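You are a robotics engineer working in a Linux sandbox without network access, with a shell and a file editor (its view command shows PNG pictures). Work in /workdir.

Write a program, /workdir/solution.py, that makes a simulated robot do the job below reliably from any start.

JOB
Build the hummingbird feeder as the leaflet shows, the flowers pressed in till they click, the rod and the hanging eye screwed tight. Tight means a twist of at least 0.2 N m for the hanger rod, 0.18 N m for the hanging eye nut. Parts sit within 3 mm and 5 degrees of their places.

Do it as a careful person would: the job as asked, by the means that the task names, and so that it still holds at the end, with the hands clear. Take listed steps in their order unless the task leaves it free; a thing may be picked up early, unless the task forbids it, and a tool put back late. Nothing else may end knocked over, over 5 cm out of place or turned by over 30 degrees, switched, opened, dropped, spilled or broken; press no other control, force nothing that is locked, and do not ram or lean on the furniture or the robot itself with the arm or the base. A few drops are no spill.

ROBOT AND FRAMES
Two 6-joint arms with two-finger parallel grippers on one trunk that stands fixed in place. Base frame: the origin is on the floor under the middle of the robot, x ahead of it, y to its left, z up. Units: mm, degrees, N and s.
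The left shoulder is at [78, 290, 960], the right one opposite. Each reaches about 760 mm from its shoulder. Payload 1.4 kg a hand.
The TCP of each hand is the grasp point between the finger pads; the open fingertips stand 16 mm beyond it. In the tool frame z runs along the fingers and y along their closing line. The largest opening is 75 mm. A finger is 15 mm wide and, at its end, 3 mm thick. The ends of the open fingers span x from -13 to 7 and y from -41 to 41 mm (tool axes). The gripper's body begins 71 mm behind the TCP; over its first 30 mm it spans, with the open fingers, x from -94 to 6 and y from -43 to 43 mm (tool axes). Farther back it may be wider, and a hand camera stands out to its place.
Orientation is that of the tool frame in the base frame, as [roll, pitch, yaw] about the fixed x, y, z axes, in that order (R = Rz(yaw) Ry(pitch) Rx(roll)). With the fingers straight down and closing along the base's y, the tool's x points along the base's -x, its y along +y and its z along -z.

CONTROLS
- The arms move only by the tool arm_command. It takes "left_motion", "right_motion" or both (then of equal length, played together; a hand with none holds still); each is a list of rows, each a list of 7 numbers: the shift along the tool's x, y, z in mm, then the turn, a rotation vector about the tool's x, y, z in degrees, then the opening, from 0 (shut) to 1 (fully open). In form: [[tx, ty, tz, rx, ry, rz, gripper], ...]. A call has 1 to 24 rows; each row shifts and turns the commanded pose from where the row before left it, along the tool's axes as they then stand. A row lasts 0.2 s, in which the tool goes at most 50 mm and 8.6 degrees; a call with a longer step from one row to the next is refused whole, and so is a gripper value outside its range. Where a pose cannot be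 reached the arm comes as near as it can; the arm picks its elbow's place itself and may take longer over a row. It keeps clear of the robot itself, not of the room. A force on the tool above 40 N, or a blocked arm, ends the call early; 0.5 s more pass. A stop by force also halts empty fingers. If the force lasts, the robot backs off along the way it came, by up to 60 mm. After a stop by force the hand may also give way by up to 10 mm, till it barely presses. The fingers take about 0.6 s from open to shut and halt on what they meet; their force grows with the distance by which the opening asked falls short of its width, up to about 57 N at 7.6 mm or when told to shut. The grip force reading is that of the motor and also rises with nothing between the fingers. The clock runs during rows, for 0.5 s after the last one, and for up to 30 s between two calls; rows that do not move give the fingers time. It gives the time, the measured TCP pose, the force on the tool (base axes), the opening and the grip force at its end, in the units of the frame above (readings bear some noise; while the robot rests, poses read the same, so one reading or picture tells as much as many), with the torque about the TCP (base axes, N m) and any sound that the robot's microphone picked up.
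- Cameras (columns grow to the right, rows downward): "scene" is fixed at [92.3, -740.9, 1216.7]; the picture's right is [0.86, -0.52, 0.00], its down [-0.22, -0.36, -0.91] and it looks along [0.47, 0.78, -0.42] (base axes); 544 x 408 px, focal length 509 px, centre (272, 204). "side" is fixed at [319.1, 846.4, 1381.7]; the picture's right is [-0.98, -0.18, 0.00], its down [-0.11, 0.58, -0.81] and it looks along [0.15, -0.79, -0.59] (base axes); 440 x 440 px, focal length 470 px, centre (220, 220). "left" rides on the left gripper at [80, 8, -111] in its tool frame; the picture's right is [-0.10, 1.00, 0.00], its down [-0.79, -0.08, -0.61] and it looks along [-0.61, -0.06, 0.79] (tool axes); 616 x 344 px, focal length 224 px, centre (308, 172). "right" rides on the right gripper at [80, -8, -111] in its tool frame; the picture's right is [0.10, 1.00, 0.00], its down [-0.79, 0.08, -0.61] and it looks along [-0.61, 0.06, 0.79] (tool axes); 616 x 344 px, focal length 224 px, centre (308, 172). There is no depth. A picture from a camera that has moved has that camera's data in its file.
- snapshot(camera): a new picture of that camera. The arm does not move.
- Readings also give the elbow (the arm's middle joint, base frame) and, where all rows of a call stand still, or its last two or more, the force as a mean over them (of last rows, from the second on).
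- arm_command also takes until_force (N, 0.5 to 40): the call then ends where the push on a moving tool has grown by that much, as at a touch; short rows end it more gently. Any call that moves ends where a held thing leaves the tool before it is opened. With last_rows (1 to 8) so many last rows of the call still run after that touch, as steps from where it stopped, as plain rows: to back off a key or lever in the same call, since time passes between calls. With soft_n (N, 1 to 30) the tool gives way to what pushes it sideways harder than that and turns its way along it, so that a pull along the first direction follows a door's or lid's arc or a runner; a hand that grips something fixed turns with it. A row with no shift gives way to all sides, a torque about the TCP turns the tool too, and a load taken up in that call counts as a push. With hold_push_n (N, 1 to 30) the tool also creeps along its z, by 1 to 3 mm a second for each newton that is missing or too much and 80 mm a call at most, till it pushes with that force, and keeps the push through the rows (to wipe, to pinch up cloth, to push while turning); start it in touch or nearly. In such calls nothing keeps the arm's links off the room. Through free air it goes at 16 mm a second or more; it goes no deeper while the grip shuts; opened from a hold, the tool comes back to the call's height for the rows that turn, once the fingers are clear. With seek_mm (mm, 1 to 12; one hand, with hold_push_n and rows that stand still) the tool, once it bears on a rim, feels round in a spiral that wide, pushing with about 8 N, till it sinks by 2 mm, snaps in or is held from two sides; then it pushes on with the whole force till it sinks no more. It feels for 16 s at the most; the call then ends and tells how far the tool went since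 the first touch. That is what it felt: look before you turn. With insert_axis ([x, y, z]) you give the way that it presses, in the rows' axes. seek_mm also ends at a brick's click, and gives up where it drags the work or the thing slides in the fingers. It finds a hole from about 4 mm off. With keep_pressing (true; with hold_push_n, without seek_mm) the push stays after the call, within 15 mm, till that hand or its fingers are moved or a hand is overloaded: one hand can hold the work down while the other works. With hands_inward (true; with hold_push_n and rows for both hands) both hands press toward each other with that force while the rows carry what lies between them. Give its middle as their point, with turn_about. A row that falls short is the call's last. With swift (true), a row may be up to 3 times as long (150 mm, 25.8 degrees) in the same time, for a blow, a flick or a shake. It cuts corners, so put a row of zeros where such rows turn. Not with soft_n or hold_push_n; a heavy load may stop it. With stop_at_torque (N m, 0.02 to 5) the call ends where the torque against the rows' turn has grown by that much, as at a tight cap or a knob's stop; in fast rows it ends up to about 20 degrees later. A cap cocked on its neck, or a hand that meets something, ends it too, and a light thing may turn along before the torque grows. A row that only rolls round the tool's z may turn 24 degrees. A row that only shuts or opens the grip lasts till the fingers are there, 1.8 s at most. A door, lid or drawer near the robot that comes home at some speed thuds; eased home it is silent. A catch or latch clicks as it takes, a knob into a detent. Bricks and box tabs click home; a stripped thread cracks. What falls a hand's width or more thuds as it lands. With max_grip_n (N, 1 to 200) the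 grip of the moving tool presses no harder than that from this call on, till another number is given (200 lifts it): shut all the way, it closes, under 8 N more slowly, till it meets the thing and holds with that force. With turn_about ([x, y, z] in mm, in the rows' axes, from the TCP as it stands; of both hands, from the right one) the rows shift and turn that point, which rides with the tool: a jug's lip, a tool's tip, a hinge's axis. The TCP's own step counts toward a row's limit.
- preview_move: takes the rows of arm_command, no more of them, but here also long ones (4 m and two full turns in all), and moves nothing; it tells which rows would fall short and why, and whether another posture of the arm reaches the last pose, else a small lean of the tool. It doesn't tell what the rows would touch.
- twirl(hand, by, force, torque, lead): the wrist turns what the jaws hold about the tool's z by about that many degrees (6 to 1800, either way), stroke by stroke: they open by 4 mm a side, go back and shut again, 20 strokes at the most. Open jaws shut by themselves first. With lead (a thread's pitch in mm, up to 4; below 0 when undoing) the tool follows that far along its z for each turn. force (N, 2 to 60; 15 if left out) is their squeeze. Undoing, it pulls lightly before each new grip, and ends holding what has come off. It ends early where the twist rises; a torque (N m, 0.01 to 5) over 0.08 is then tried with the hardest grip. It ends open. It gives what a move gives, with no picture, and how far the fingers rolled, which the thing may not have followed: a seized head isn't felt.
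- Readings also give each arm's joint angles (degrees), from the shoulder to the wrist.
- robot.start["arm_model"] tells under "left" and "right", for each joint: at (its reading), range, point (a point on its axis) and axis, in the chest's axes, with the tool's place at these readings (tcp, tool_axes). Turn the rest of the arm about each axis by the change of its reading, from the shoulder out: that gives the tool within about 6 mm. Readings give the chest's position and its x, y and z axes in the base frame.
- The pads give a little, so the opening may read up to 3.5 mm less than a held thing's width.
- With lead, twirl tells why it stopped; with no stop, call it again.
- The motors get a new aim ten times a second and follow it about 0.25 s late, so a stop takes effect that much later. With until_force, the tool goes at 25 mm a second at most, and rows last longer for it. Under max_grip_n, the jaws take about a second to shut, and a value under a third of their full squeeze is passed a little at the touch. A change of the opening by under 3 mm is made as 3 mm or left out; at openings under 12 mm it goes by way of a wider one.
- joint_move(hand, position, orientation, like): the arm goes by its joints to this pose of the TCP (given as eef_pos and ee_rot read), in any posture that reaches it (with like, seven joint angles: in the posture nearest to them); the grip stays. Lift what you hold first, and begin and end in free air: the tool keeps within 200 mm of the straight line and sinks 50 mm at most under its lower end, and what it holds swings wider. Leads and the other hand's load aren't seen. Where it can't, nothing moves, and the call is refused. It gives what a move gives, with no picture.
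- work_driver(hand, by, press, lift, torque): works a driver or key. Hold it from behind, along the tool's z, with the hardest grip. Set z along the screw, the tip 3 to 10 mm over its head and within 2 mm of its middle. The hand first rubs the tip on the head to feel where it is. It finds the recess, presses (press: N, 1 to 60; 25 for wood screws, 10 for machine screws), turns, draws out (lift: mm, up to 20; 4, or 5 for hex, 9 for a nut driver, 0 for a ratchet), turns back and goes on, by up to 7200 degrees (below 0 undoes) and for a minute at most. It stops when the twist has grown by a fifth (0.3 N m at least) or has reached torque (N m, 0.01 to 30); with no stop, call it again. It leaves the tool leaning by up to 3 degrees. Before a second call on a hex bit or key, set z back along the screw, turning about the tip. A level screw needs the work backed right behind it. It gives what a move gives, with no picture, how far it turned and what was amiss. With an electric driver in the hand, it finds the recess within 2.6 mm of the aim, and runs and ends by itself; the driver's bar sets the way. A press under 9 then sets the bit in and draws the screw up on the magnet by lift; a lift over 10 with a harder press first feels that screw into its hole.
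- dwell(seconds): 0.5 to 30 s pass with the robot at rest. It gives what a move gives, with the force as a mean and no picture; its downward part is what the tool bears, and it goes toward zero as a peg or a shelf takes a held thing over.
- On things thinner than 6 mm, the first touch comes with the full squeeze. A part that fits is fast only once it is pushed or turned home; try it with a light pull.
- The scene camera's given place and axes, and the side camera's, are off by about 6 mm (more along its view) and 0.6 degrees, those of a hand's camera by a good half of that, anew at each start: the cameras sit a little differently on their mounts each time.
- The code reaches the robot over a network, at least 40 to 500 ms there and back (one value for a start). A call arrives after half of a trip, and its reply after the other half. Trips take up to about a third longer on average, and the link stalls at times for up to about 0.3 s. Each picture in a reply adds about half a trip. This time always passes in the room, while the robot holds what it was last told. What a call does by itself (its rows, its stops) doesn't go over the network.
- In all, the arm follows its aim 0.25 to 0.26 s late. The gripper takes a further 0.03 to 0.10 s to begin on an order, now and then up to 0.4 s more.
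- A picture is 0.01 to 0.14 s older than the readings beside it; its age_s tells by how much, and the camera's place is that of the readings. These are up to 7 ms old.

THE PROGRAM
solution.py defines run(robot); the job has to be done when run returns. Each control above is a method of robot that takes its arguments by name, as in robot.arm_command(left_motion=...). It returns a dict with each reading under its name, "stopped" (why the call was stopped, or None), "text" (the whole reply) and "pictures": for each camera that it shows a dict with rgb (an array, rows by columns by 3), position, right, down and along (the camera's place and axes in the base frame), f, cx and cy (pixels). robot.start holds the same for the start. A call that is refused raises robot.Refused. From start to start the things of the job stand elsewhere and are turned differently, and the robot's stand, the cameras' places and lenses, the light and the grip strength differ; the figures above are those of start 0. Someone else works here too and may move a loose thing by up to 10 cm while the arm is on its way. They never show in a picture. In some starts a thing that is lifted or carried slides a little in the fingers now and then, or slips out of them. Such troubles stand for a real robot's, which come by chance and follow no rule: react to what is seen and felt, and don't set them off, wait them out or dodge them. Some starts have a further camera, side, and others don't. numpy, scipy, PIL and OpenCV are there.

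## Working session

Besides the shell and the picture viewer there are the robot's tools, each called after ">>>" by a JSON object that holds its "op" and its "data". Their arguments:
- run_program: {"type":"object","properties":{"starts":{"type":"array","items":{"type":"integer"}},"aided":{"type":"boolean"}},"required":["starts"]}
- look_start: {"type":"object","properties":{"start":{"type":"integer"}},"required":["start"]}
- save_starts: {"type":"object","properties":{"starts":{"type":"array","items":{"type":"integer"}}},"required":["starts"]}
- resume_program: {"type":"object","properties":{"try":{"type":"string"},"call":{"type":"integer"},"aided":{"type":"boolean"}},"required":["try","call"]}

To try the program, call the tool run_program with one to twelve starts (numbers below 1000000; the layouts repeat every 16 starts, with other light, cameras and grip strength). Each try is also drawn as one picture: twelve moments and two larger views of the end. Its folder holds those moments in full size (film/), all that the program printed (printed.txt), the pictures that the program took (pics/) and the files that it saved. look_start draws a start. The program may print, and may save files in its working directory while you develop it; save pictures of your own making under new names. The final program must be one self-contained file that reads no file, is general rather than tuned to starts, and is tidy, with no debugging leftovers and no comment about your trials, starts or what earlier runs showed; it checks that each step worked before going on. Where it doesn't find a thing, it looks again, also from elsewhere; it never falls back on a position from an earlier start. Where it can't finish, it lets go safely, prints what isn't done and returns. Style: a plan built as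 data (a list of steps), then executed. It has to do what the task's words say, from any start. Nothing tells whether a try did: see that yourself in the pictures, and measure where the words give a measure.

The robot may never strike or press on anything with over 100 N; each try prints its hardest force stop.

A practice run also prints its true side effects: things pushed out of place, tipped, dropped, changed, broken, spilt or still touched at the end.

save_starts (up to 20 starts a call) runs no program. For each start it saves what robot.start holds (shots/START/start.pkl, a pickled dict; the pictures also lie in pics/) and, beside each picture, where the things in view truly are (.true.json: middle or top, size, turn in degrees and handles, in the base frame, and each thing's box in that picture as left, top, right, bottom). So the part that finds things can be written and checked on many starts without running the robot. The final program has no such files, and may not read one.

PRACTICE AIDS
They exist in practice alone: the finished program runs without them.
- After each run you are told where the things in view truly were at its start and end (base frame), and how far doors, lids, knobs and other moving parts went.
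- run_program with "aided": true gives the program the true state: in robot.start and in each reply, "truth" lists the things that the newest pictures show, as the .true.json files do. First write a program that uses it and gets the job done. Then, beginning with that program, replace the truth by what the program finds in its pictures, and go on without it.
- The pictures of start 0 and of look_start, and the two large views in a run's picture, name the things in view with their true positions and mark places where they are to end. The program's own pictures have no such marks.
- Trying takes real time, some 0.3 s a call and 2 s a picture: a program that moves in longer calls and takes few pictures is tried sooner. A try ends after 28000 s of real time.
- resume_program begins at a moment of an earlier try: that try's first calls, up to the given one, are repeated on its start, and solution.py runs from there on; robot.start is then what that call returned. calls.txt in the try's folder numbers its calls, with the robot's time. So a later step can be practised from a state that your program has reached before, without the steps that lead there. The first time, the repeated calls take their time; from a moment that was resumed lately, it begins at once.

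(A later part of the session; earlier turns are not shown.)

```bash
cd /workdir/dev; ls -la . src; wc -l src/*
```

```text
.:
total 576972
drwxr-xr-x 4 agent agent      4096 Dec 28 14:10 .
drwxr-xr-x 7 agent agent      4096 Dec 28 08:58 ..
-rw-r--r-- 1 agent agent       846 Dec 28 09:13 an1.py
-rw-r--r-- 1 agent agent       700 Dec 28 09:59 an3.py
-rw-r--r-- 1 agent agent       753 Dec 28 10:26 an4.py
-rw-r--r-- 1 agent agent      1070 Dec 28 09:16 cal0.py
-rw-r--r-- 1 agent agent      5094 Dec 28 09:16 cal1.py
-rw-r--r-- 1 agent agent      7329 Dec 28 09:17 cal2.py
-rw-r--r-- 1 agent agent       717 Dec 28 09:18 cal3.py
-rw-r--r-- 1 agent agent      7629 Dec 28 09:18 cal3r.py
-rw-r--r-- 1 agent agent      1838 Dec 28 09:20 cal4.py
-rw-r--r-- 1 agent agent      1193 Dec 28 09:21 cal5.py
-rw-r--r-- 1 agent agent 196780860 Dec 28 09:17 cams.pkl
-rw-r--r-- 1 agent agent 196784743 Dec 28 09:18 cams2.pkl
-rw-r--r-- 1 agent agent 196784774 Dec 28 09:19 cams3.pkl
-rw-r--r-- 1 agent agent       311 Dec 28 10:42 core.py
-rw-r--r-- 1 agent agent      2806 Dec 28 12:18 devlib.py
-rw-r--r-- 1 agent agent      2774 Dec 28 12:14 dv.py
-rw-r--r-- 1 agent agent      1620 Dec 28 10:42 e1.py
-rw-r--r-- 1 agent agent       492 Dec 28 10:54 e2.py
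-rw-r--r-- 1 agent agent      2956 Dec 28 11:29 e3.py
-rw-r--r-- 1 agent agent      5996 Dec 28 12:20 e4.py
-rw-r--r-- 1 agent agent      2771 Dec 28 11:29 fake.py
-rw-r--r-- 1 agent agent      2864 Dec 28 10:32 fing.py
-rw-r--r-- 1 agent agent    239452 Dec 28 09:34 id.pkl
-rw-r--r-- 1 agent agent      1922 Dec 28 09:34 id1.py
-rw-r--r-- 1 agent agent      1375 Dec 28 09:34 id2.py
-rw-r--r-- 1 agent agent       903 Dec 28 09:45 id3.py
-rw-r--r-- 1 agent agent       975 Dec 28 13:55 jd.py
-rw-r--r-- 1 agent agent      2184 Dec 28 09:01 kin0.py
-rw-r--r-- 1 agent agent      5065 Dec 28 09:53 m1.py
-rwxr-xr-x 1 agent agent       150 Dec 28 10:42 mk.sh
-rw-r--r-- 1 agent agent       656 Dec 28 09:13 mos.py
-rw-r--r-- 1 agent agent       675 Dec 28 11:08 nutdata.py
-rw-r--r-- 1 agent agent       681 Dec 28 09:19 show2.py
drwxr-xr-x 2 agent agent      4096 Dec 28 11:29 src
drwxr-xr-x 2 agent agent      4096 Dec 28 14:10 src_v2
-rw-r--r-- 1 agent agent      1606 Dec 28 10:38 t1.py
-rw-r--r-- 1 agent agent       954 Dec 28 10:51 t2.py
-rw-r--r-- 1 agent agent      1978 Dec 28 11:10 t3.py
-rw-r--r-- 1 agent agent      1761 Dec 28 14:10 t4.py
-rw-r--r-- 1 agent agent      5715 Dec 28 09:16 v0.py
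-rw-r--r-- 1 agent agent      1130 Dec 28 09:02 x1.py
-rw-r--r-- 1 agent agent      2102 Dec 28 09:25 x2.py
-rw-r--r-- 1 agent agent      1000 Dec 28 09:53 x3.py
-rw-r--r-- 1 agent agent      1013 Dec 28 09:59 x4.py
-rw-r--r-- 1 agent agent      2028 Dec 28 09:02 xlib.py

src:
total 104
drwxr-xr-x 2 agent agent  4096 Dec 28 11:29 .
drwxr-xr-x 4 agent agent  4096 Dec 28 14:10 ..
-rw-r--r-- 1 agent agent  4855 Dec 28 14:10 a_geometry.py
-rw-r--r-- 1 agent agent  7613 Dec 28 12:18 b_shapes.py
-rw-r--r-- 1 agent agent  7927 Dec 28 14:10 c_pictures.py
-rw-r--r-- 1 agent agent 10768 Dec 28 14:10 d_world.py
-rw-r--r-- 1 agent agent  6215 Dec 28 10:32 e_arm.py
-rw-r--r-- 1 agent agent  7643 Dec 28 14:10 f_finding.py
-rw-r--r-- 1 agent agent 13599 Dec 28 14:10 g_hand.py
-rw-r--r-- 1 agent agent  4276 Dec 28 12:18 h_grasps.py
-rw-r--r-- 1 agent agent  7121 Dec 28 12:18 i_builder.py
-rw-r--r-- 1 agent agent  5406 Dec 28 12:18 j_fitting.py
-rw-r--r-- 1 agent agent  1075 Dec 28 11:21 k_screwing.py
  149 src/a_geometry.py
  144 src/b_shapes.py
  154 src/c_pictures.py
  217 src/d_world.py
  128 src/e_arm.py
  143 src/f_finding.py
  244 src/g_hand.py
   72 src/h_grasps.py
  141 src/i_builder.py
  116 src/j_fitting.py
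   22 src/k_screwing.py
 1530 total
```

```bash
cd /workdir/dev; cat mk.sh; cat src/a_*; cat src/b_*
```

```text
#!/bin/bash
cd /workdir/dev; cat src/[a-y]_*.py devlib.py $1 > ../solution.py; python3 -c "import ast;ast.parse(open('/workdir/solution.py').read())"
"""Builds the hummingbird feeder.

The hand cameras find the parts by fitting their outlines. Every fit also feeds one Kalman filter that
learns where the arms, the cameras and the parts truly are. The plan at the end lists the steps.
Lengths are in mm, angles in degrees; a pose is a 4 x 4 matrix.
"""
from collections import namedtuple
from functools import cached_property, partial

import cv2
import numpy as np
from scipy.spatial import ConvexHull
from scipy.spatial.transform import Rotation

cv2.setNumThreads(1)
UP = np.array([0.0, 0.0, 1.0])


# ---------------------------------------------------------------- geometry

def norm(v):
    return np.linalg.norm(v, axis=-1)


def unit(v):
    return v / (norm(v)[..., None] + 1e-12)


def ramp(x, low, high):
    return np.clip((x - low) / (high - low), 0, 1)


def rot(vector):
    vector = np.array(vector, float)
    return Rotation.from_rotvec(vector.reshape(-1, 3), degrees=True).as_matrix().reshape(vector.shape + (3,))


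def turn_of(R):
    return Rotation.from_matrix(R.reshape(-1, 3, 3)).as_rotvec(degrees=True).reshape(R.shape[:-1])


def nearest_rotation(columns):
    u, _, vt = np.linalg.svd(np.array(columns, float).T)
    return u @ vt


def frame(p=(0, 0, 0), R=np.eye(3)):
    p, R = np.asarray(p, float), np.asarray(R, float)
    T = np.zeros(np.broadcast_shapes(p.shape[:-1], R.shape[:-2]) + (4, 4))
    T[..., :3, :3], T[..., :3, 3], T[..., 3, 3] = R, p, 1
    return T


def spin(angle):
    return frame(R=rot(np.multiply.outer(angle, UP)))


def inv(T):
    R = T[..., :3, :3].swapaxes(-1, -2)
    return frame(-(R @ T[..., :3, 3:])[..., 0], R)


def put(T, points):
    """Points given in the frame T, in the axes that T itself is given in."""
    points = np.asarray(points, float)
    return points @ T[..., :3, :3].swapaxes(-1, -2) + (T[..., None, :3, 3] if points.ndim > 1 else T[..., :3, 3])


def gap(A, B):
    """Shift and turn from pose A to pose B."""
    return np.concatenate([B[..., :3, 3] - A[..., :3, 3], turn_of(B[..., :3, :3] @ A[..., :3, :3].swapaxes(-1, -2))], -1)


def moved(T, step):
    return frame(T[..., :3, 3] + step[..., :3], rot(step[..., 3:]) @ T[..., :3, :3])


def raised(T, height):
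    return frame(np.multiply.outer(height, UP)) @ T


def lever(arm):
    """Carries a small shift and turn over to a point that lies arm further on."""
    M = np.eye(6)
    M[:3, 3:] = np.radians(np.cross(np.eye(3), arm)).T
    return M


def angle(a, b):
    return np.degrees(np.arccos(np.clip((unit(a) * unit(b)).sum(-1), -1, 1)))


def heading(v):
    return np.degrees(np.arctan2(v[..., 1], v[..., 0]))


def around(angles):
    a = np.radians(angles)
    return np.stack([np.cos(a), np.sin(a), 0 * a], -1)


def circle(radius, centre, count):
    """Points of a level circle, with their tangents and outward directions."""
    out = around(np.arange(count) * 360 / count)
    return radius * out + centre, np.cross(UP, out), out


def line(a, b, step):
    a, b = np.array(a, float), np.array(b, float)
    count = int(norm(b - a) / step) + 1
    return a + np.outer((np.arange(count) + 0.5) / count, b - a), np.tile(unit(b - a), (count, 1))


def hidden(profile, eye, points, through=False):
    """Whether a solid turned about z lies between the eye and each point (through: anywhere on that ray)."""
    a = np.asarray(profile, float)
    dr, dz = (np.roll(a, -1, 0) - a).T
    dz = np.where(np.abs(dz) < 1e-3, 1e-3, dz)
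    d = points - eye
    r0, r1 = a[:, 0] + dr / dz * (eye[2] - a[:, 1]), dr / dz * d[:, 2:]
    A = (d[:, :2] ** 2).sum(1)[:, None] - r1 ** 2
    B = (d[:, :2] @ eye[:2])[:, None] - r0 * r1
    D = B * B - A * (eye[:2] @ eye[:2] - r0 ** 2)
    root, A = np.sqrt(np.maximum(D, 0)), np.where(np.abs(A) < 1e-9, 1e-9, A)
    end = np.inf if through else 1 - 1.5 / norm(d)[:, None]
    hit = np.zeros(len(points), bool)
    for t in ((-B - root) / A, (root - B) / A):
        along = (eye[2] + t * d[:, 2:] - a[:, 1]) / dz
        hit |= ((D > 0) & (along >= 0) & (along <= 1) & (t > 0) & (t < end)).any(1)
    return hit


class Block:
    """A convex piece of the gripper."""

    def __init__(self, *sections):
        self.corners = np.array([(x, y, z) for z, xs, ys in sections for x in xs for y in ys], float)
        self.planes = np.unique(ConvexHull(self.corners).equations.round(6), axis=0)

    def distance(self, points):
        return (points @ self.planes[:, :3].T + self.planes[:, 3]).max(-1)

    def hides(self, eye, points, margin):
        outside = self.planes[:, :3] @ eye + self.planes[:, 3] - margin
        if outside.max() < 0:
            return np.zeros(len(points), bool)
        closing = (points - eye) @ self.planes[:, :3].T
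        t = -outside / np.where(np.abs(closing) < 1e-9, 1e-9, closing)
        return np.where(closing < 0, t, 0).max(1) < np.where(closing < 0, 1, np.minimum(t, 1)).min(1)


# ---------------------------------------------------------------- shapes

FINGER = [Block((16, (6.4, -5.5), (0, 2.7)), (-12, (6.5, -29.5), (0, 7.5))),
          Block((-12, (6.5, -29.5), (0, 7.5)), (-32, (7, -50), (0, 16))),
          Block((-32, (7, -50), (0, 16)), (-50, (7, -92), (0, 25)), (-70, (7, -100), (0, 25)))]
PALM = [Block((-68, (6, -94), (-50, 50)), (-101, (6, -94), (-45, 45))),
        Block((-101, (-10, -95), (-36, 36)), (-270, (10, -95), (-50, 50))),
        Block((-104, (70, 104), (-26, 26)), (-118, (-10, 106), (-26, 26)), (-138, (70, 104), (-26, 26)))]
FINGER_EDGES = [([(6.3, 2.8, 14.9), (6.4, 4.7, 4), (6.5, 7.5, -12), (6.9, 12.4, -24.6)], (0.3, 1, 0)),
                ([(-6.1, 0.2, 13.8), (-17.6, 0.2, 0.5), (-36.4, 1.4, -20.1)], (-0.3, -1, 0)),
                ([(5.1, 0.3, 15.6), (-6, 0.3, 15.6)], (0, -1, 0.3)),
                ([(5.8, 0.3, 15), (6.5, 2.2, 15.1)], (1, 0, 1))]
TIP = 16.0
BOARD = 9.0
PORT_RADIUS = 44.0
STEM = [(0, 0), (3.6, 0), (3.6, 7.5), (7.2, 7.5), (7.2, 21), (0, 21)]


def skin(profile):
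    """The contour of a turned solid, whose profile runs anticlockwise in (r, z)."""
    a = np.asarray(profile, float)
    run = np.roll(a, -1, 0) - a
    normal = unit(run[:, ::-1] * (1, -1))

    def contour(eye, step):
        found = []
        for (r, z), along, n, before in zip(a, run, normal, np.roll(normal, 1, 0)):
            if r > 0.5 and before[0] * n[1] - before[1] * n[0] > 0:
                P, T, out = circle(r, z * UP, max(10, int(6.3 * r / step)))
                sight = np.c_[((eye - P) * out).sum(1), (eye - P)[:, 2]]
                keep = (sight @ before > 0) != (sight @ n > 0)
                found.append((P[keep], T[keep], out[keep] * (before + n)[0] + UP * (before + n)[1]))
            if n[0] > 0.05 and norm(along) > 0.7 * step:
                c = (r * n[0] - n[1] * (eye[2] - z)) / (n[0] * norm(eye[:2]) + 1e-6)
                for side in (1, -1) if abs(c) < 1 else ():
                    out = around(heading(eye) + side * np.degrees(np.arccos(c)))
                    P, T = line(r * out + z * UP, (r + along[0]) * out + (z + along[1]) * UP, step)
                    found.append((P, T, np.tile(n[0] * out + n[1] * UP, (len(P), 1))))
        P, T, O = map(np.concatenate, zip(*found))
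        keep = ~hidden(a, eye, P + 0.3 * O, through=True)
        return P[keep], T[keep], O[keep]
    return contour


def rim(radius, centre, hole=False):
    """A circular edge that shows from above."""
    def contour(eye, step):
        P, T, O = circle(radius, np.array(centre, float), max(10, int(6.3 * radius / step)))
        keep = np.full(len(P), eye[2] - centre[2] > 0.25 * norm(eye))
        return P[keep], T[keep], O[keep] * (-1 if hole else 1)
    return contour


def wire(radius, path):
    """Both sides of a round bar along path(step)."""
    def contour(eye, step):
        P, T = path(step)[:2]
        out = unit(np.cross(T, eye - P))
        return np.r_[P + radius * out, P - radius * out], np.r_[T, T], np.r_[out, -out]
    return contour


def petals(eye, step):
    """The flower's outline: its petals and, seen from the side, its stem."""
    found = []
    for way in around(np.arange(6) * 60.0):
        P, T, O = circle(7.0, 9.3 * way + (0, 0, 22.8), max(14, int(50 / step)))
        P[:, 2] -= 1.6 * ((O @ eye > 0) == (eye[2] > 22))
        found.append([x[O @ way > 0.35] for x in (P, T, O)])
    if eye[2] < 0.75 * norm(eye):
        P, T, O = skin(STEM)(eye, step)
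        clear = ~hidden([(0, 21), (16, 21), (16, 23), (0, 23)], eye, P + O, through=True)
        found.append((P[clear], T[clear], O[clear]))
    P, T, O = map(np.concatenate, zip(*found))
    keep = ~hidden(STEM, eye, P + O, through=True)
    return P[keep], T[keep], O[keep]


def eye_loop(step):
    P, T, _ = circle(11.0, 0, max(16, int(70 / step)))
    keep = P[:, 1] > -7
    return P[keep][:, [0, 2, 1]] + (0, 0, 26.4), T[keep][:, [0, 2, 1]]


def finger_contours(width):
    def contour(eye, step):
        found = []
        for side in (1, -1):
            for path, out in FINGER_EDGES:
                path = (np.array(path) + (0, width / 2, 0)) * (1, side, 1)
                for a, b in zip(path, path[1:]):
                    P, T = line(a, b, step / 2)
                    found.append((P, T, np.tile(np.multiply(out, (1, side, 1)), (len(P), 1))))
        return map(np.concatenate, zip(*found))
    return [('dark', contour)]


class Shape:
    """A part in its own frame (origin under its middle, z along its axis), as measured in pictures.

    solid is its turned body, bars are (radius, path) besides, contours are (look of the edge, contour),
    symmetry is the turn about z after which it looks the same (0: any turn).
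    """

    def __init__(self, colour, solid, contours, bars=(), symmetry=0):
        self.colour, self.solid, self.symmetry = colour, np.array(solid, float), symmetry
        self.contours = list(contours) + [(colour, wire(*bar)) for bar in bars]
        cloud = [circle(r, z * UP, int(1.1 * r) + 4)[0] for a, b in zip(solid, solid[1:]) for r, z in (a, *line(a, b, 7)[0])]
        self.cloud = np.concatenate(cloud + [path(5)[0] + r * way for r, path in bars for way in (UP, -UP)])
        self.radius, self.height = norm(self.cloud[:, :2]).max(), self.cloud[:, 2].max()
        self.middle, self.size = self.height / 2 * UP, np.hypot(self.radius, self.height / 2)


def make_shapes():
    basin = [(0, 0), (53.4, 0), (64.2, 33.6), (61, 33.6), (52, 3), (9, 3), (7.5, 36), (3.3, 36), (3.3, 67), (0, 68)]
    cover = [(0, 0), (67.5, 0), (67.5, 9), (12.8, 9), (12.8, 27.8), (0, 27.8)]
    hub = [(13.6, 0), (18.6, 0), (18.6, 15.5), (13.6, 15.5)]
    flower = STEM[:-1] + [(15, 21), (15, 23), (0, 23)]
    rod = [(0, 0.5), (14.2, 0.5), (14.2, 12), (8, 12), (3.8, 20), (3.8, 72.5), (11.7, 76.8), (11.7, 79.6), (2.8, 79.6),
           (2.7, 138), (0, 138.5)]
    roof = [(0, 0), (74.2, 0), (74.2, 2), (13.4, 24.7), (13.4, 43.2), (0, 43.2)]
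    cup = [(0, 0), (23.7, 0), (26.7, 23.7), (8, 23.7), (8, 27.7), (0, 27.7)]
    nut = [(0, 0), (7.2, 0), (7.2, 4.2), (13.1, 4.2), (13.1, 11.8), (0, 11.8)]
    spokes = [(3.0, lambda step, way=way: line(22 * way + 2.4 * UP, 78 * way + 2.4 * UP, 1.5 * step))
              for way in around(45.0 + 90 * np.arange(4))]
    ports = [('lit', rim(4.1, PORT_RADIUS * way + 9 * UP, hole=True)) for way in around(90.0 * np.arange(4))]
    return {
        'basin': Shape('white', basin, [('white', rim(64.2, (0, 0, 33.6))), ('any', skin([(0, 0), (53.4, 0), (64.2, 33.6), (0, 33.6)])),
                                        ('brass', wire(3.3, lambda step: line((0, 0, 40), (0, 0, 66), step / 2)))]),
        'cover': Shape('red', cover, [('red', skin(cover)), ('any', rim(4.4, (0, 0, 27.8), hole=True))] + ports, symmetry=90),
        'ring': Shape('green', hub, [('green', skin(hub)), ('any', rim(13.4, (0, 0, 15.5), hole=True))],
                      spokes + [(3.3, lambda step: circle(84.7, 2.8 * UP, int(350 / step)))], symmetry=90),
        'flower': Shape('yellow', flower, [('yellow', petals), ('yellow', rim(3.5, (0, 0, 21.6), hole=True))], symmetry=60),
        'rod': Shape('brass', rod, [('brass', skin(rod))]),
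        'roof': Shape('red', roof, [('red', skin(roof)), ('any', rim(3.2, (0, 0, 43.2), hole=True))]),
        'cup': Shape('green', cup, [('green', skin(cup)), ('any', rim(23.7, (0, 0, 23.7), hole=True)),
                                    ('any', rim(8, (0, 0, 27.7))), ('any', rim(3.3, (0, 0, 27.7), hole=True))]),
        'nut': Shape('brass', nut, [('brass', skin(nut))], [(1.7, eye_loop)], symmetry=180),
    }


SHAPES = make_shapes()
```

```bash
cd /workdir/dev; cat src/c_* src/d_*
```

```text
# ---------------------------------------------------------------- pictures

def colour_match(colour, rgb):
    """How much each pixel looks like the named colour, from 0 to 1."""
    r, g, b = rgb[..., 0], rgb[..., 1], rgb[..., 2]
    total, hue = r + g + b + 30, (g - b) / (np.maximum(r - b, 0) + 6)
    if colour == 'red':
        return ramp(hue, 0.36, 0.2) * ramp(r - g, 18, 36)
    if colour == 'green':
        return ramp((g - r) / total, 0, 0.06)
    if colour == 'yellow':
        return ramp((g - b) / (r + 10), 0.42, 0.55) * ramp(hue, 0.62, 0.74) * ramp((g - r) / total, 0.05, 0.02)
    return ramp(b / (np.maximum(r, g) + 5), 0.62, 0.76) * ramp(total, 150, 260)


def brassy(rgb, ground):
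    """Brass has the hue of wood, but less blue than whatever lies around it."""
    r, g, b = rgb[..., 0], rgb[..., 1], rgb[..., 2]
    hue, bluer = (g - b) / (np.maximum(r - b, 0) + 6), (ground[..., 2] + 5) / (ground[..., 0] + 15) - (b + 5) / (r + 15)
    return ramp(bluer, 0.04, 0.16) * ramp(hue, 0.2, 0.33) * ramp(r - g, -8, 4)


def yellower(rgb, ground):
    """In shadow a flower turns brown, but it stays yellower than the wood around it."""
    def tint(colour):
        return (colour[..., 1] - colour[..., 2]) / (colour[..., 0] + 20)
    return ramp(tint(rgb) - tint(ground), 0.1, 0.22) * ramp(tint(rgb), 0.36, 0.46) * ramp(rgb[..., 0] - rgb[..., 1], -12, 0)


def leaning(colour, rgb):
    """How far each pixel leans to the named colour, whatever the light; a step of 1 is a clear one."""
    r, g, b = rgb[..., 0], rgb[..., 1], rgb[..., 2]
    total = r + g + b + 20
    if colour == 'red':
        return (r - 2 * g + b) / total / 0.25
    if colour == 'green':
        return (g - r) / total / 0.1
    if colour == 'yellow':
        return (np.minimum(r, g) - b) / total / 0.08
    return (b - r) / total / 0.12


LEAST_LEANING = {'red': 0.4, 'green': -1.0, 'yellow': 1.2, 'white': -1.8}


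def edge_match(look, inside, outside):
    """How much the colours on the two sides look like such an edge, from 0 to 1."""
    if look in ('dark', 'lit'):
        brighter = np.log((outside.sum(-1) + 40) / (inside.sum(-1) + 40))
        return ramp(brighter, 0.1, 0.6) if look == 'dark' else ramp(-brighter, 0.03, 0.25)
    contrast = ramp(norm(inside - outside) / np.sqrt(np.minimum(inside.sum(-1) + outside.sum(-1) + 60, 500) / 500), 8, 45)
    if look == 'any':
        return 0.7 * contrast
    if look == 'brass':
        return contrast * (0.35 + 0.65 * brassy(inside, outside)) * (1 - 0.8 * brassy(outside, inside))
    lean = leaning(look, inside)
    step = np.maximum(ramp(lean - leaning(look, outside), 0.25, 1), 0.35 * contrast * ramp(lean - leaning(look, outside), -0.4, 0))
    return np.maximum(colour_match(look, inside) - colour_match(look, outside), step * ramp(lean - LEAST_LEANING[look], 0, 0.6))


Outline = namedtuple('Outline', 'points tangents outward looks')


def whole_outline(contours, eye, spacing):
    """Points on the contours as the eye sees them, spacing (radians) apart."""
    found = [(*contour(eye, spacing * norm(eye)), look) for look, contour in contours]
    return Outline(*(np.concatenate([piece[i] for piece in found]) for i in range(3)),
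                   np.concatenate([np.full(len(piece[0]), piece[3]) for piece in found]))


class Picture:
    """One picture of a hand's camera. Points are given in the camera's axes."""

    def __init__(self, camera, data):
        self.camera, self.rgb, self.f = camera, data['rgb'].astype(np.float32), data['f']
        self.centre, self.size = np.array([data['cx'], data['cy']]) - 0.5, np.array(self.rgb.shape[1::-1])

    @cached_property
    def smooth(self):
        return cv2.GaussianBlur(self.rgb, (0, 0), 0.7)

    @cached_property
    def ground(self):
        return cv2.medianBlur(self.smooth.astype(np.uint8), 61).astype(np.float32)

    def pixel(self, points):
        return self.centre + self.f * points[..., :2] / np.maximum(points[..., 2:], 1)

    def ray(self, pixel):
        return unit(np.append((pixel - self.centre) / self.f, 1))

    def within(self, points, border=4):
        pixel = self.pixel(points)
        return (points[..., 2] > 20) & ((pixel > border) & (pixel < self.size - 1 - border)).all(-1)

    def sample(self, pixel, exact=False):
        image, how = (self.rgb, cv2.INTER_CUBIC) if exact else (self.smooth, cv2.INTER_LINEAR)
        return np.maximum(cv2.remap(image, pixel.astype(np.float32), None, how, borderMode=cv2.BORDER_REPLICATE), 0)

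    def normals(self, C, outline):
        points = put(C, outline.points)
        pixel = self.pixel(points)
        along, out = (self.pixel(points + 0.1 * way @ C[:3, :3].T) - pixel for way in (outline.tangents, outline.outward))
        normal = unit(along[:, ::-1] * (-1, 1))
        return points, pixel, normal * np.sign((out * normal).sum(1))[:, None]

    def scores(self, C, outline, shifts, spread):
        """How well the outline, at pose C and moved by each of the shifts, lies on edges."""
        points, _, normal = self.normals(C, outline)
        points = points + shifts[:, None]
        pixel, seen = self.pixel(points), self.within(points)
        inside, outside = self.sample(pixel - spread * normal), self.sample(pixel + spread * normal)
        total = sum((edge_match(look, inside[:, k], outside[:, k]) * seen[:, k]).sum(1)
                    for look in set(outline.looks) for k in [outline.looks == look])
        return total / np.maximum(seen.sum(1), 0.6 * len(normal))

    def edges(self, pixel, normal, looks, reach):
        """Along each normal, the offset of the best edge within reach (pixels) and how good it is."""
        offsets = np.arange(-reach - 2, reach + 2.1, 0.5)
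        strip, beside = pixel[:, None] + offsets[:, None] * normal[:, None], 0.7 * normal[:, None, ::-1] * (-1, 1)
        rgb = (self.sample(strip + beside, True) + self.sample(strip - beside, True)) / 2
        slope = norm(rgb[:, 2:] - rgb[:, :-2])
        before, at, after = slope[:, 2:-4], slope[:, 3:-3], slope[:, 4:-2]
        match = np.zeros(at.shape)
        for look in set(looks):
            k = looks == look
            match[k] = edge_match(look, rgb[k, 1:-7], rgb[k, 7:-1])
        match *= (at >= before) & (at > after)
        best = np.arange(len(at)), (match * at / (at + 20) * np.exp(-0.5 * (offsets[4:-4] / reach) ** 2)).argmax(1)
        a, b, c = before[best], at[best], after[best]
        return offsets[4:-4][best[1]] + np.clip(0.25 * (a - c) / np.minimum(a - 2 * b + c, -1e-6), -0.5, 0.5), match[best]

    def blobs(self, colour):
        """Middle pixel and area of each patch of a colour, the largest first."""
        if colour == 'brass':
            match = brassy(self.smooth, self.ground) * ramp(norm(self.smooth - self.ground), 25, 45) * (self.ground[..., 0] > 50)
        else:
            match = colour_match(colour, self.smooth)
        on_wood = self.ground[..., 0] > 1.3 * self.ground[..., 2] + 15
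        if colour == 'yellow':
            match = np.maximum(match, yellower(self.smooth, self.ground) * on_wood)
        if colour == 'green':
            match = np.maximum(match, ramp(leaning(colour, self.smooth), -0.3, 0.5) * ramp(self.smooth[..., 1] - self.smooth[..., 2], 1, 6) * on_wood)
        mask = cv2.morphologyEx((match > 0.5).astype(np.uint8), cv2.MORPH_CLOSE, np.ones((3, 3)))
        _, _, stats, middles = cv2.connectedComponentsWithStats(mask)
        return [(middles[i], stats[i, 4]) for i in np.argsort(-stats[:, 4]) if i and stats[i, 4] > 12]

    def detail(self, pixel, radius):
        """How much the brightness changes around a pixel in the direction in which it changes least."""
        patch = cv2.getRectSubPix(self.smooth.sum(-1), (2 * int(radius) + 3,) * 2, tuple(pixel))
        slopes = np.reshape(np.gradient(np.log(patch + 40)), (2, -1))
        return np.sqrt(np.linalg.eigvalsh(slopes @ slopes.T / slopes.shape[1])[0]) * np.sqrt(radius / 8)


# ---------------------------------------------------------------- what is where

Fit = namedtuple('Fit', 'state rows misses quality count')


class Body:
    """A camera or a part: an uncertain pose in the frame of its parent (None: the room)."""

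    def __init__(self, world, parent, base, doubt, kind=None):
        self.world, self.parent, self.base, self.kind = world, parent, base, kind
        self.at = world.unknowns(doubt)
        self.known = self.sure = self.fitted = self.level = False

    @property
    def shape(self):
        return SHAPES[self.kind]

    @property
    def local(self):
        return moved(self.base, self.world.state[self.at])

    @property
    def pose(self):
        return self.parent.pose @ self.local if self.parent else self.local

    @property
    def place(self):
        return self.pose[:3, 3]

    def jacobian(self):
        above = self.parent.pose if self.parent else np.eye(4)
        J = lever(self.place - above[:3, 3]) @ self.parent.jacobian() if self.parent else np.zeros((6, len(self.world.state)))
        J[:, self.at] += np.kron(np.eye(2), above[:3, :3])
        return J

    def put_at(self, local, doubt=None):
        self.base, self.world.state[self.at] = local, 0
        if doubt is not None:
            self.world.spread[self.at] = self.world.spread[:, self.at] = 0
            self.loosen(doubt)

    def loosen(self, doubt):
        self.world.spread[self.at, self.at] += np.square(doubt)

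    def hand_to(self, parent):
        """From now on it moves with another parent."""
        pose, J = self.pose, self.jacobian()
        self.parent = parent
        self.put_at(inv(parent.pose) @ pose if parent else pose)
        now = self.jacobian()
        own, now[:, self.at] = now[:, self.at].copy(), 0
        F = np.eye(len(self.world.state))
        F[self.at] = own.T @ (J - now)
        self.world.spread = F @ self.world.spread @ F.T


class World:
    """A Kalman filter over the errors of the arms, the mounts of the cameras and the poses of the parts."""

    def __init__(self):
        self.state, self.spread, self.arms, self.parts = np.zeros(0), np.zeros((0, 0)), [], {}
        self.table, self.leads = self.unknowns([12.0], [735.0]), []

    def unknowns(self, doubt, guess=0.0):
        at = len(self.state) + np.arange(len(doubt))
        self.state, self.spread = np.r_[self.state, guess + np.zeros(len(at))], np.pad(self.spread, (0, len(at)))
        self.spread[at, at] = np.square(doubt)
        return at

    @property
    def board(self):
        return self.state[self.table[0]] + BOARD

    def things(self):
        return [part for part in self.parts.values() if part.known]

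    def gain(self, rows, spread):
        return np.linalg.solve(rows @ spread @ rows.T + np.eye(len(rows)), rows @ spread).T

    def learn(self, rows, misses):
        """Takes in that rows times the change of the state should be misses, give or take 1."""
        K = self.gain(rows, self.spread)
        self.state = self.state + K @ misses
        self.spread = self.spread - K @ rows @ self.spread
        self.spread = (self.spread + self.spread.T) / 2

    def surprise(self, rows, misses):
        return misses @ np.linalg.solve(rows @ self.spread @ rows.T + np.eye(len(rows)), misses)

    def seen_from(self, camera, body):
        """The body's pose in the camera's axes, and how that changes with the state."""
        eye, pose = camera.pose, body.pose
        G = body.jacobian() - lever(pose[:3, 3] - eye[:3, 3]) @ camera.jacobian()
        return inv(eye) @ pose, np.kron(np.eye(2), eye[:3, :3].T) @ G

    def in_sight(self, eye, points, skip=None):
        """Which of the points no gripper and no other part hides from the eye."""
        clear = np.ones(len(points), bool)
        for arm in self.arms if not isinstance(skip, Arm) else ():
            for pose, block in arm.blocks():
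                back = inv(pose)
                clear &= ~block.hides(put(back, eye), put(back, points), 1.2)
        sight = unit(points - eye)
        for part in self.things():
            pose = part.pose
            if part is not skip and norm(np.cross(put(pose, part.shape.middle) - eye, sight)).min() < part.shape.size:
                back = inv(pose)
                clear &= ~hidden(part.shape.solid, put(back, eye), put(back, points))
        return clear

    def outline(self, picture, body, step):
        """The body's contours that the picture should show, a point every step pixels."""
        eye, pose = picture.camera.pose, body.pose
        local = put(inv(pose), eye[:3, 3])
        contours = finger_contours(body.width) if isinstance(body, Arm) else body.shape.contours
        P, T, O, looks = whole_outline(contours, local, step / picture.f)
        keep = picture.within(put(inv(eye) @ pose, P))
        if keep.any():
            keep &= self.in_sight(eye[:3, 3], put(pose, P + 0.5 * O), body)
            if not isinstance(body, Arm):
                keep &= ~hidden(body.shape.solid, local, P + 0.8 * O + 1.5 * unit(local - P))
        return Outline(P[keep], T[keep], O[keep], looks[keep]), keep.mean()

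    def search(self, picture, body, spread):
        """Moves the state to where the outline lies best on edges, over the range that the spread allows."""
        C, G = self.seen_from(picture.camera, body)
        outline, _ = self.outline(picture, body, 4)
        if len(outline.points) < 6:
            return 0
        middle = outline.points.mean(0)
        p = put(C, middle)
        J = picture.f / p[2] * np.c_[np.eye(2), -p[:2] / p[2]]
        carry = (lever(p - C[:3, 3]) @ G)[:3]
        S = J @ carry @ spread @ carry.T @ J.T
        reach = np.clip(2.5 * np.sqrt(np.diag(S)), 1, 70)
        stride = max(1.0, np.sqrt(reach.prod()) / 14)
        grid = np.stack(np.meshgrid(*(np.arange(-(r // stride), r // stride + 1) * stride for r in reach)), -1).reshape(-1, 2)
        K = spread @ carry.T @ J.T @ np.linalg.inv(S + 1e-6 * np.eye(2))
        thinned = Outline(*(x[::len(outline.points) // 70 + 1] for x in outline))
        score = picture.scores(C, thinned, grid @ (carry @ K).T, max(1.4, 0.7 * stride))
        self.state = self.state + K @ grid[(score * (1 - 0.1 * norm(grid / reach) ** 2)).argmax()]
        return reach.max()

    def refine(self, picture, body, start, spread, reaches):
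        """Draws the outline onto the edges near it; start and spread tell what was believed before."""
        for i, reach in enumerate(reaches):
            if i == 0 or reach != reaches[i - 1]:
                outline, _ = self.outline(picture, body, 3.5 if reach > 2 else 2.5)
            if len(outline.points) < 8:
                return None
            C, G = self.seen_from(picture.camera, body)
            P, pixel, normal = picture.normals(C, outline)
            offset, match = picture.edges(pixel, normal, outline.looks, reach)
            pull = picture.f / P[:, 2:] * np.c_[normal, -(normal * P[:, :2]).sum(1) / P[:, 2]]
            J = np.c_[pull, np.radians(np.cross(P - C[:3, 3], pull)), np.ones(len(P))]
            middle, scale = P.mean(0), max(0.003, 0.25 / norm(pixel - pixel.mean(0)).mean())
            floor = np.diag([0.1, 0.1, 0.1, 0.4, 0.4, 0.4]) ** 2 + np.pad(np.outer(middle, middle) * scale ** 2, (0, 3))
            floor = lever(C[:3, 3] - middle) @ floor @ lever(C[:3, 3] - middle).T
            sure, left = min(1, 30 / (match.sum() + 1e-6)) / (0.15 * reach) ** 2, offset
            for _ in range(3):
                weight = match * sure / (1 + (left / (0.3 * reach)) ** 2)
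                H, g = J.T @ (weight[:, None] * J), J.T @ (weight * offset)
                H[6, 6] += 1 / 0.25 ** 2
                values, vectors = np.linalg.eigh(H[:6, :6] - np.outer(H[:6, 6], H[6, :6]) / H[6, 6])
                values = np.sqrt(np.maximum(values, 1e-9))
                A = (vectors * values).T
                soften = np.linalg.inv(np.linalg.cholesky(np.eye(6) + A @ floor @ A.T))
                rows = soften @ A @ G
                misses = soften @ (vectors.T @ (g[:6] - H[:6, 6] * g[6] / H[6, 6]) / values) + rows @ (self.state - start)
                state = start + self.gain(rows, spread) @ misses
                left = offset - J[:, :6] @ G @ (state - self.state)
            self.state = state
        good = match * (np.abs(left) < 1.0)
        return Fit(state, rows, misses, good.mean(), good.sum())

    def turn_to_fit(self, picture, part):
        """The turn about its axis at which a part's outline fits best."""
        C = inv(picture.camera.pose) @ part.pose
        turns = np.arange(-0.5, 0.5, 3 / part.shape.symmetry / (1 if part.shape.radius > 50 else 0.3)) * part.shape.symmetry
        outlines = (whole_outline(part.shape.contours, inv(C @ spin(turn))[:3, 3], 3 / picture.f) for turn in turns)
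        return turns[np.argmax([picture.scores(C @ spin(turn), outline, np.zeros((1, 3)), 1.3)[0]
                                for turn, outline in zip(turns, outlines)])]

    def best_of(self, body, trials, least, enough):
        """Keeps what the best of the trials makes of the body, if its quality is over least. Returns that quality, or 0."""
        best = start = least, body.base, self.state, self.spread
        for trial in trials:
            body.base, self.state, self.spread = start[1], start[2].copy(), start[3].copy()
            best = max(best, (trial(), body.base, self.state, self.spread), key=lambda outcome: outcome[0])
            if best[0] > enough:
                break
        body.base, self.state, self.spread = best[1:]
        return 0.0 if best is start else best[0]

    def track(self, picture, body, slack=2.0, least=0.35):
        """Measures a body near where it is believed to be, allowing that it has moved by slack. Returns the quality, or 0."""
        if self.outline(picture, body, 8)[1] < 0.2:
            return 0.0
        start, spread = self.state.copy(), self.spread.copy()
        give = np.zeros(len(start))
        if not isinstance(body, Arm):
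            loose = body.parent if body.fitted else body
            give[loose.at] = np.square(slack * np.array([1, 1, 0.15, 0.1, 0.1, 1] if loose.parent is None else [1] * 6))
        vague = self.search(picture, body, spread + np.diag(give)) > 20
        fit = self.refine(picture, body, start, spread + np.diag(give), (9, 9, 4, 4, 2, 2)[0 if vague else 2:])
        self.state = start
        if fit is None or fit.quality < least or fit.count < 6:
            return 0.0
        if self.surprise(fit.rows, fit.misses) > 16:
            self.spread = spread + np.diag(give)
            if self.surprise(fit.rows, fit.misses) > 40:
                self.spread = spread
                return 0.0
        self.learn(fit.rows, fit.misses)
        return fit.quality
```

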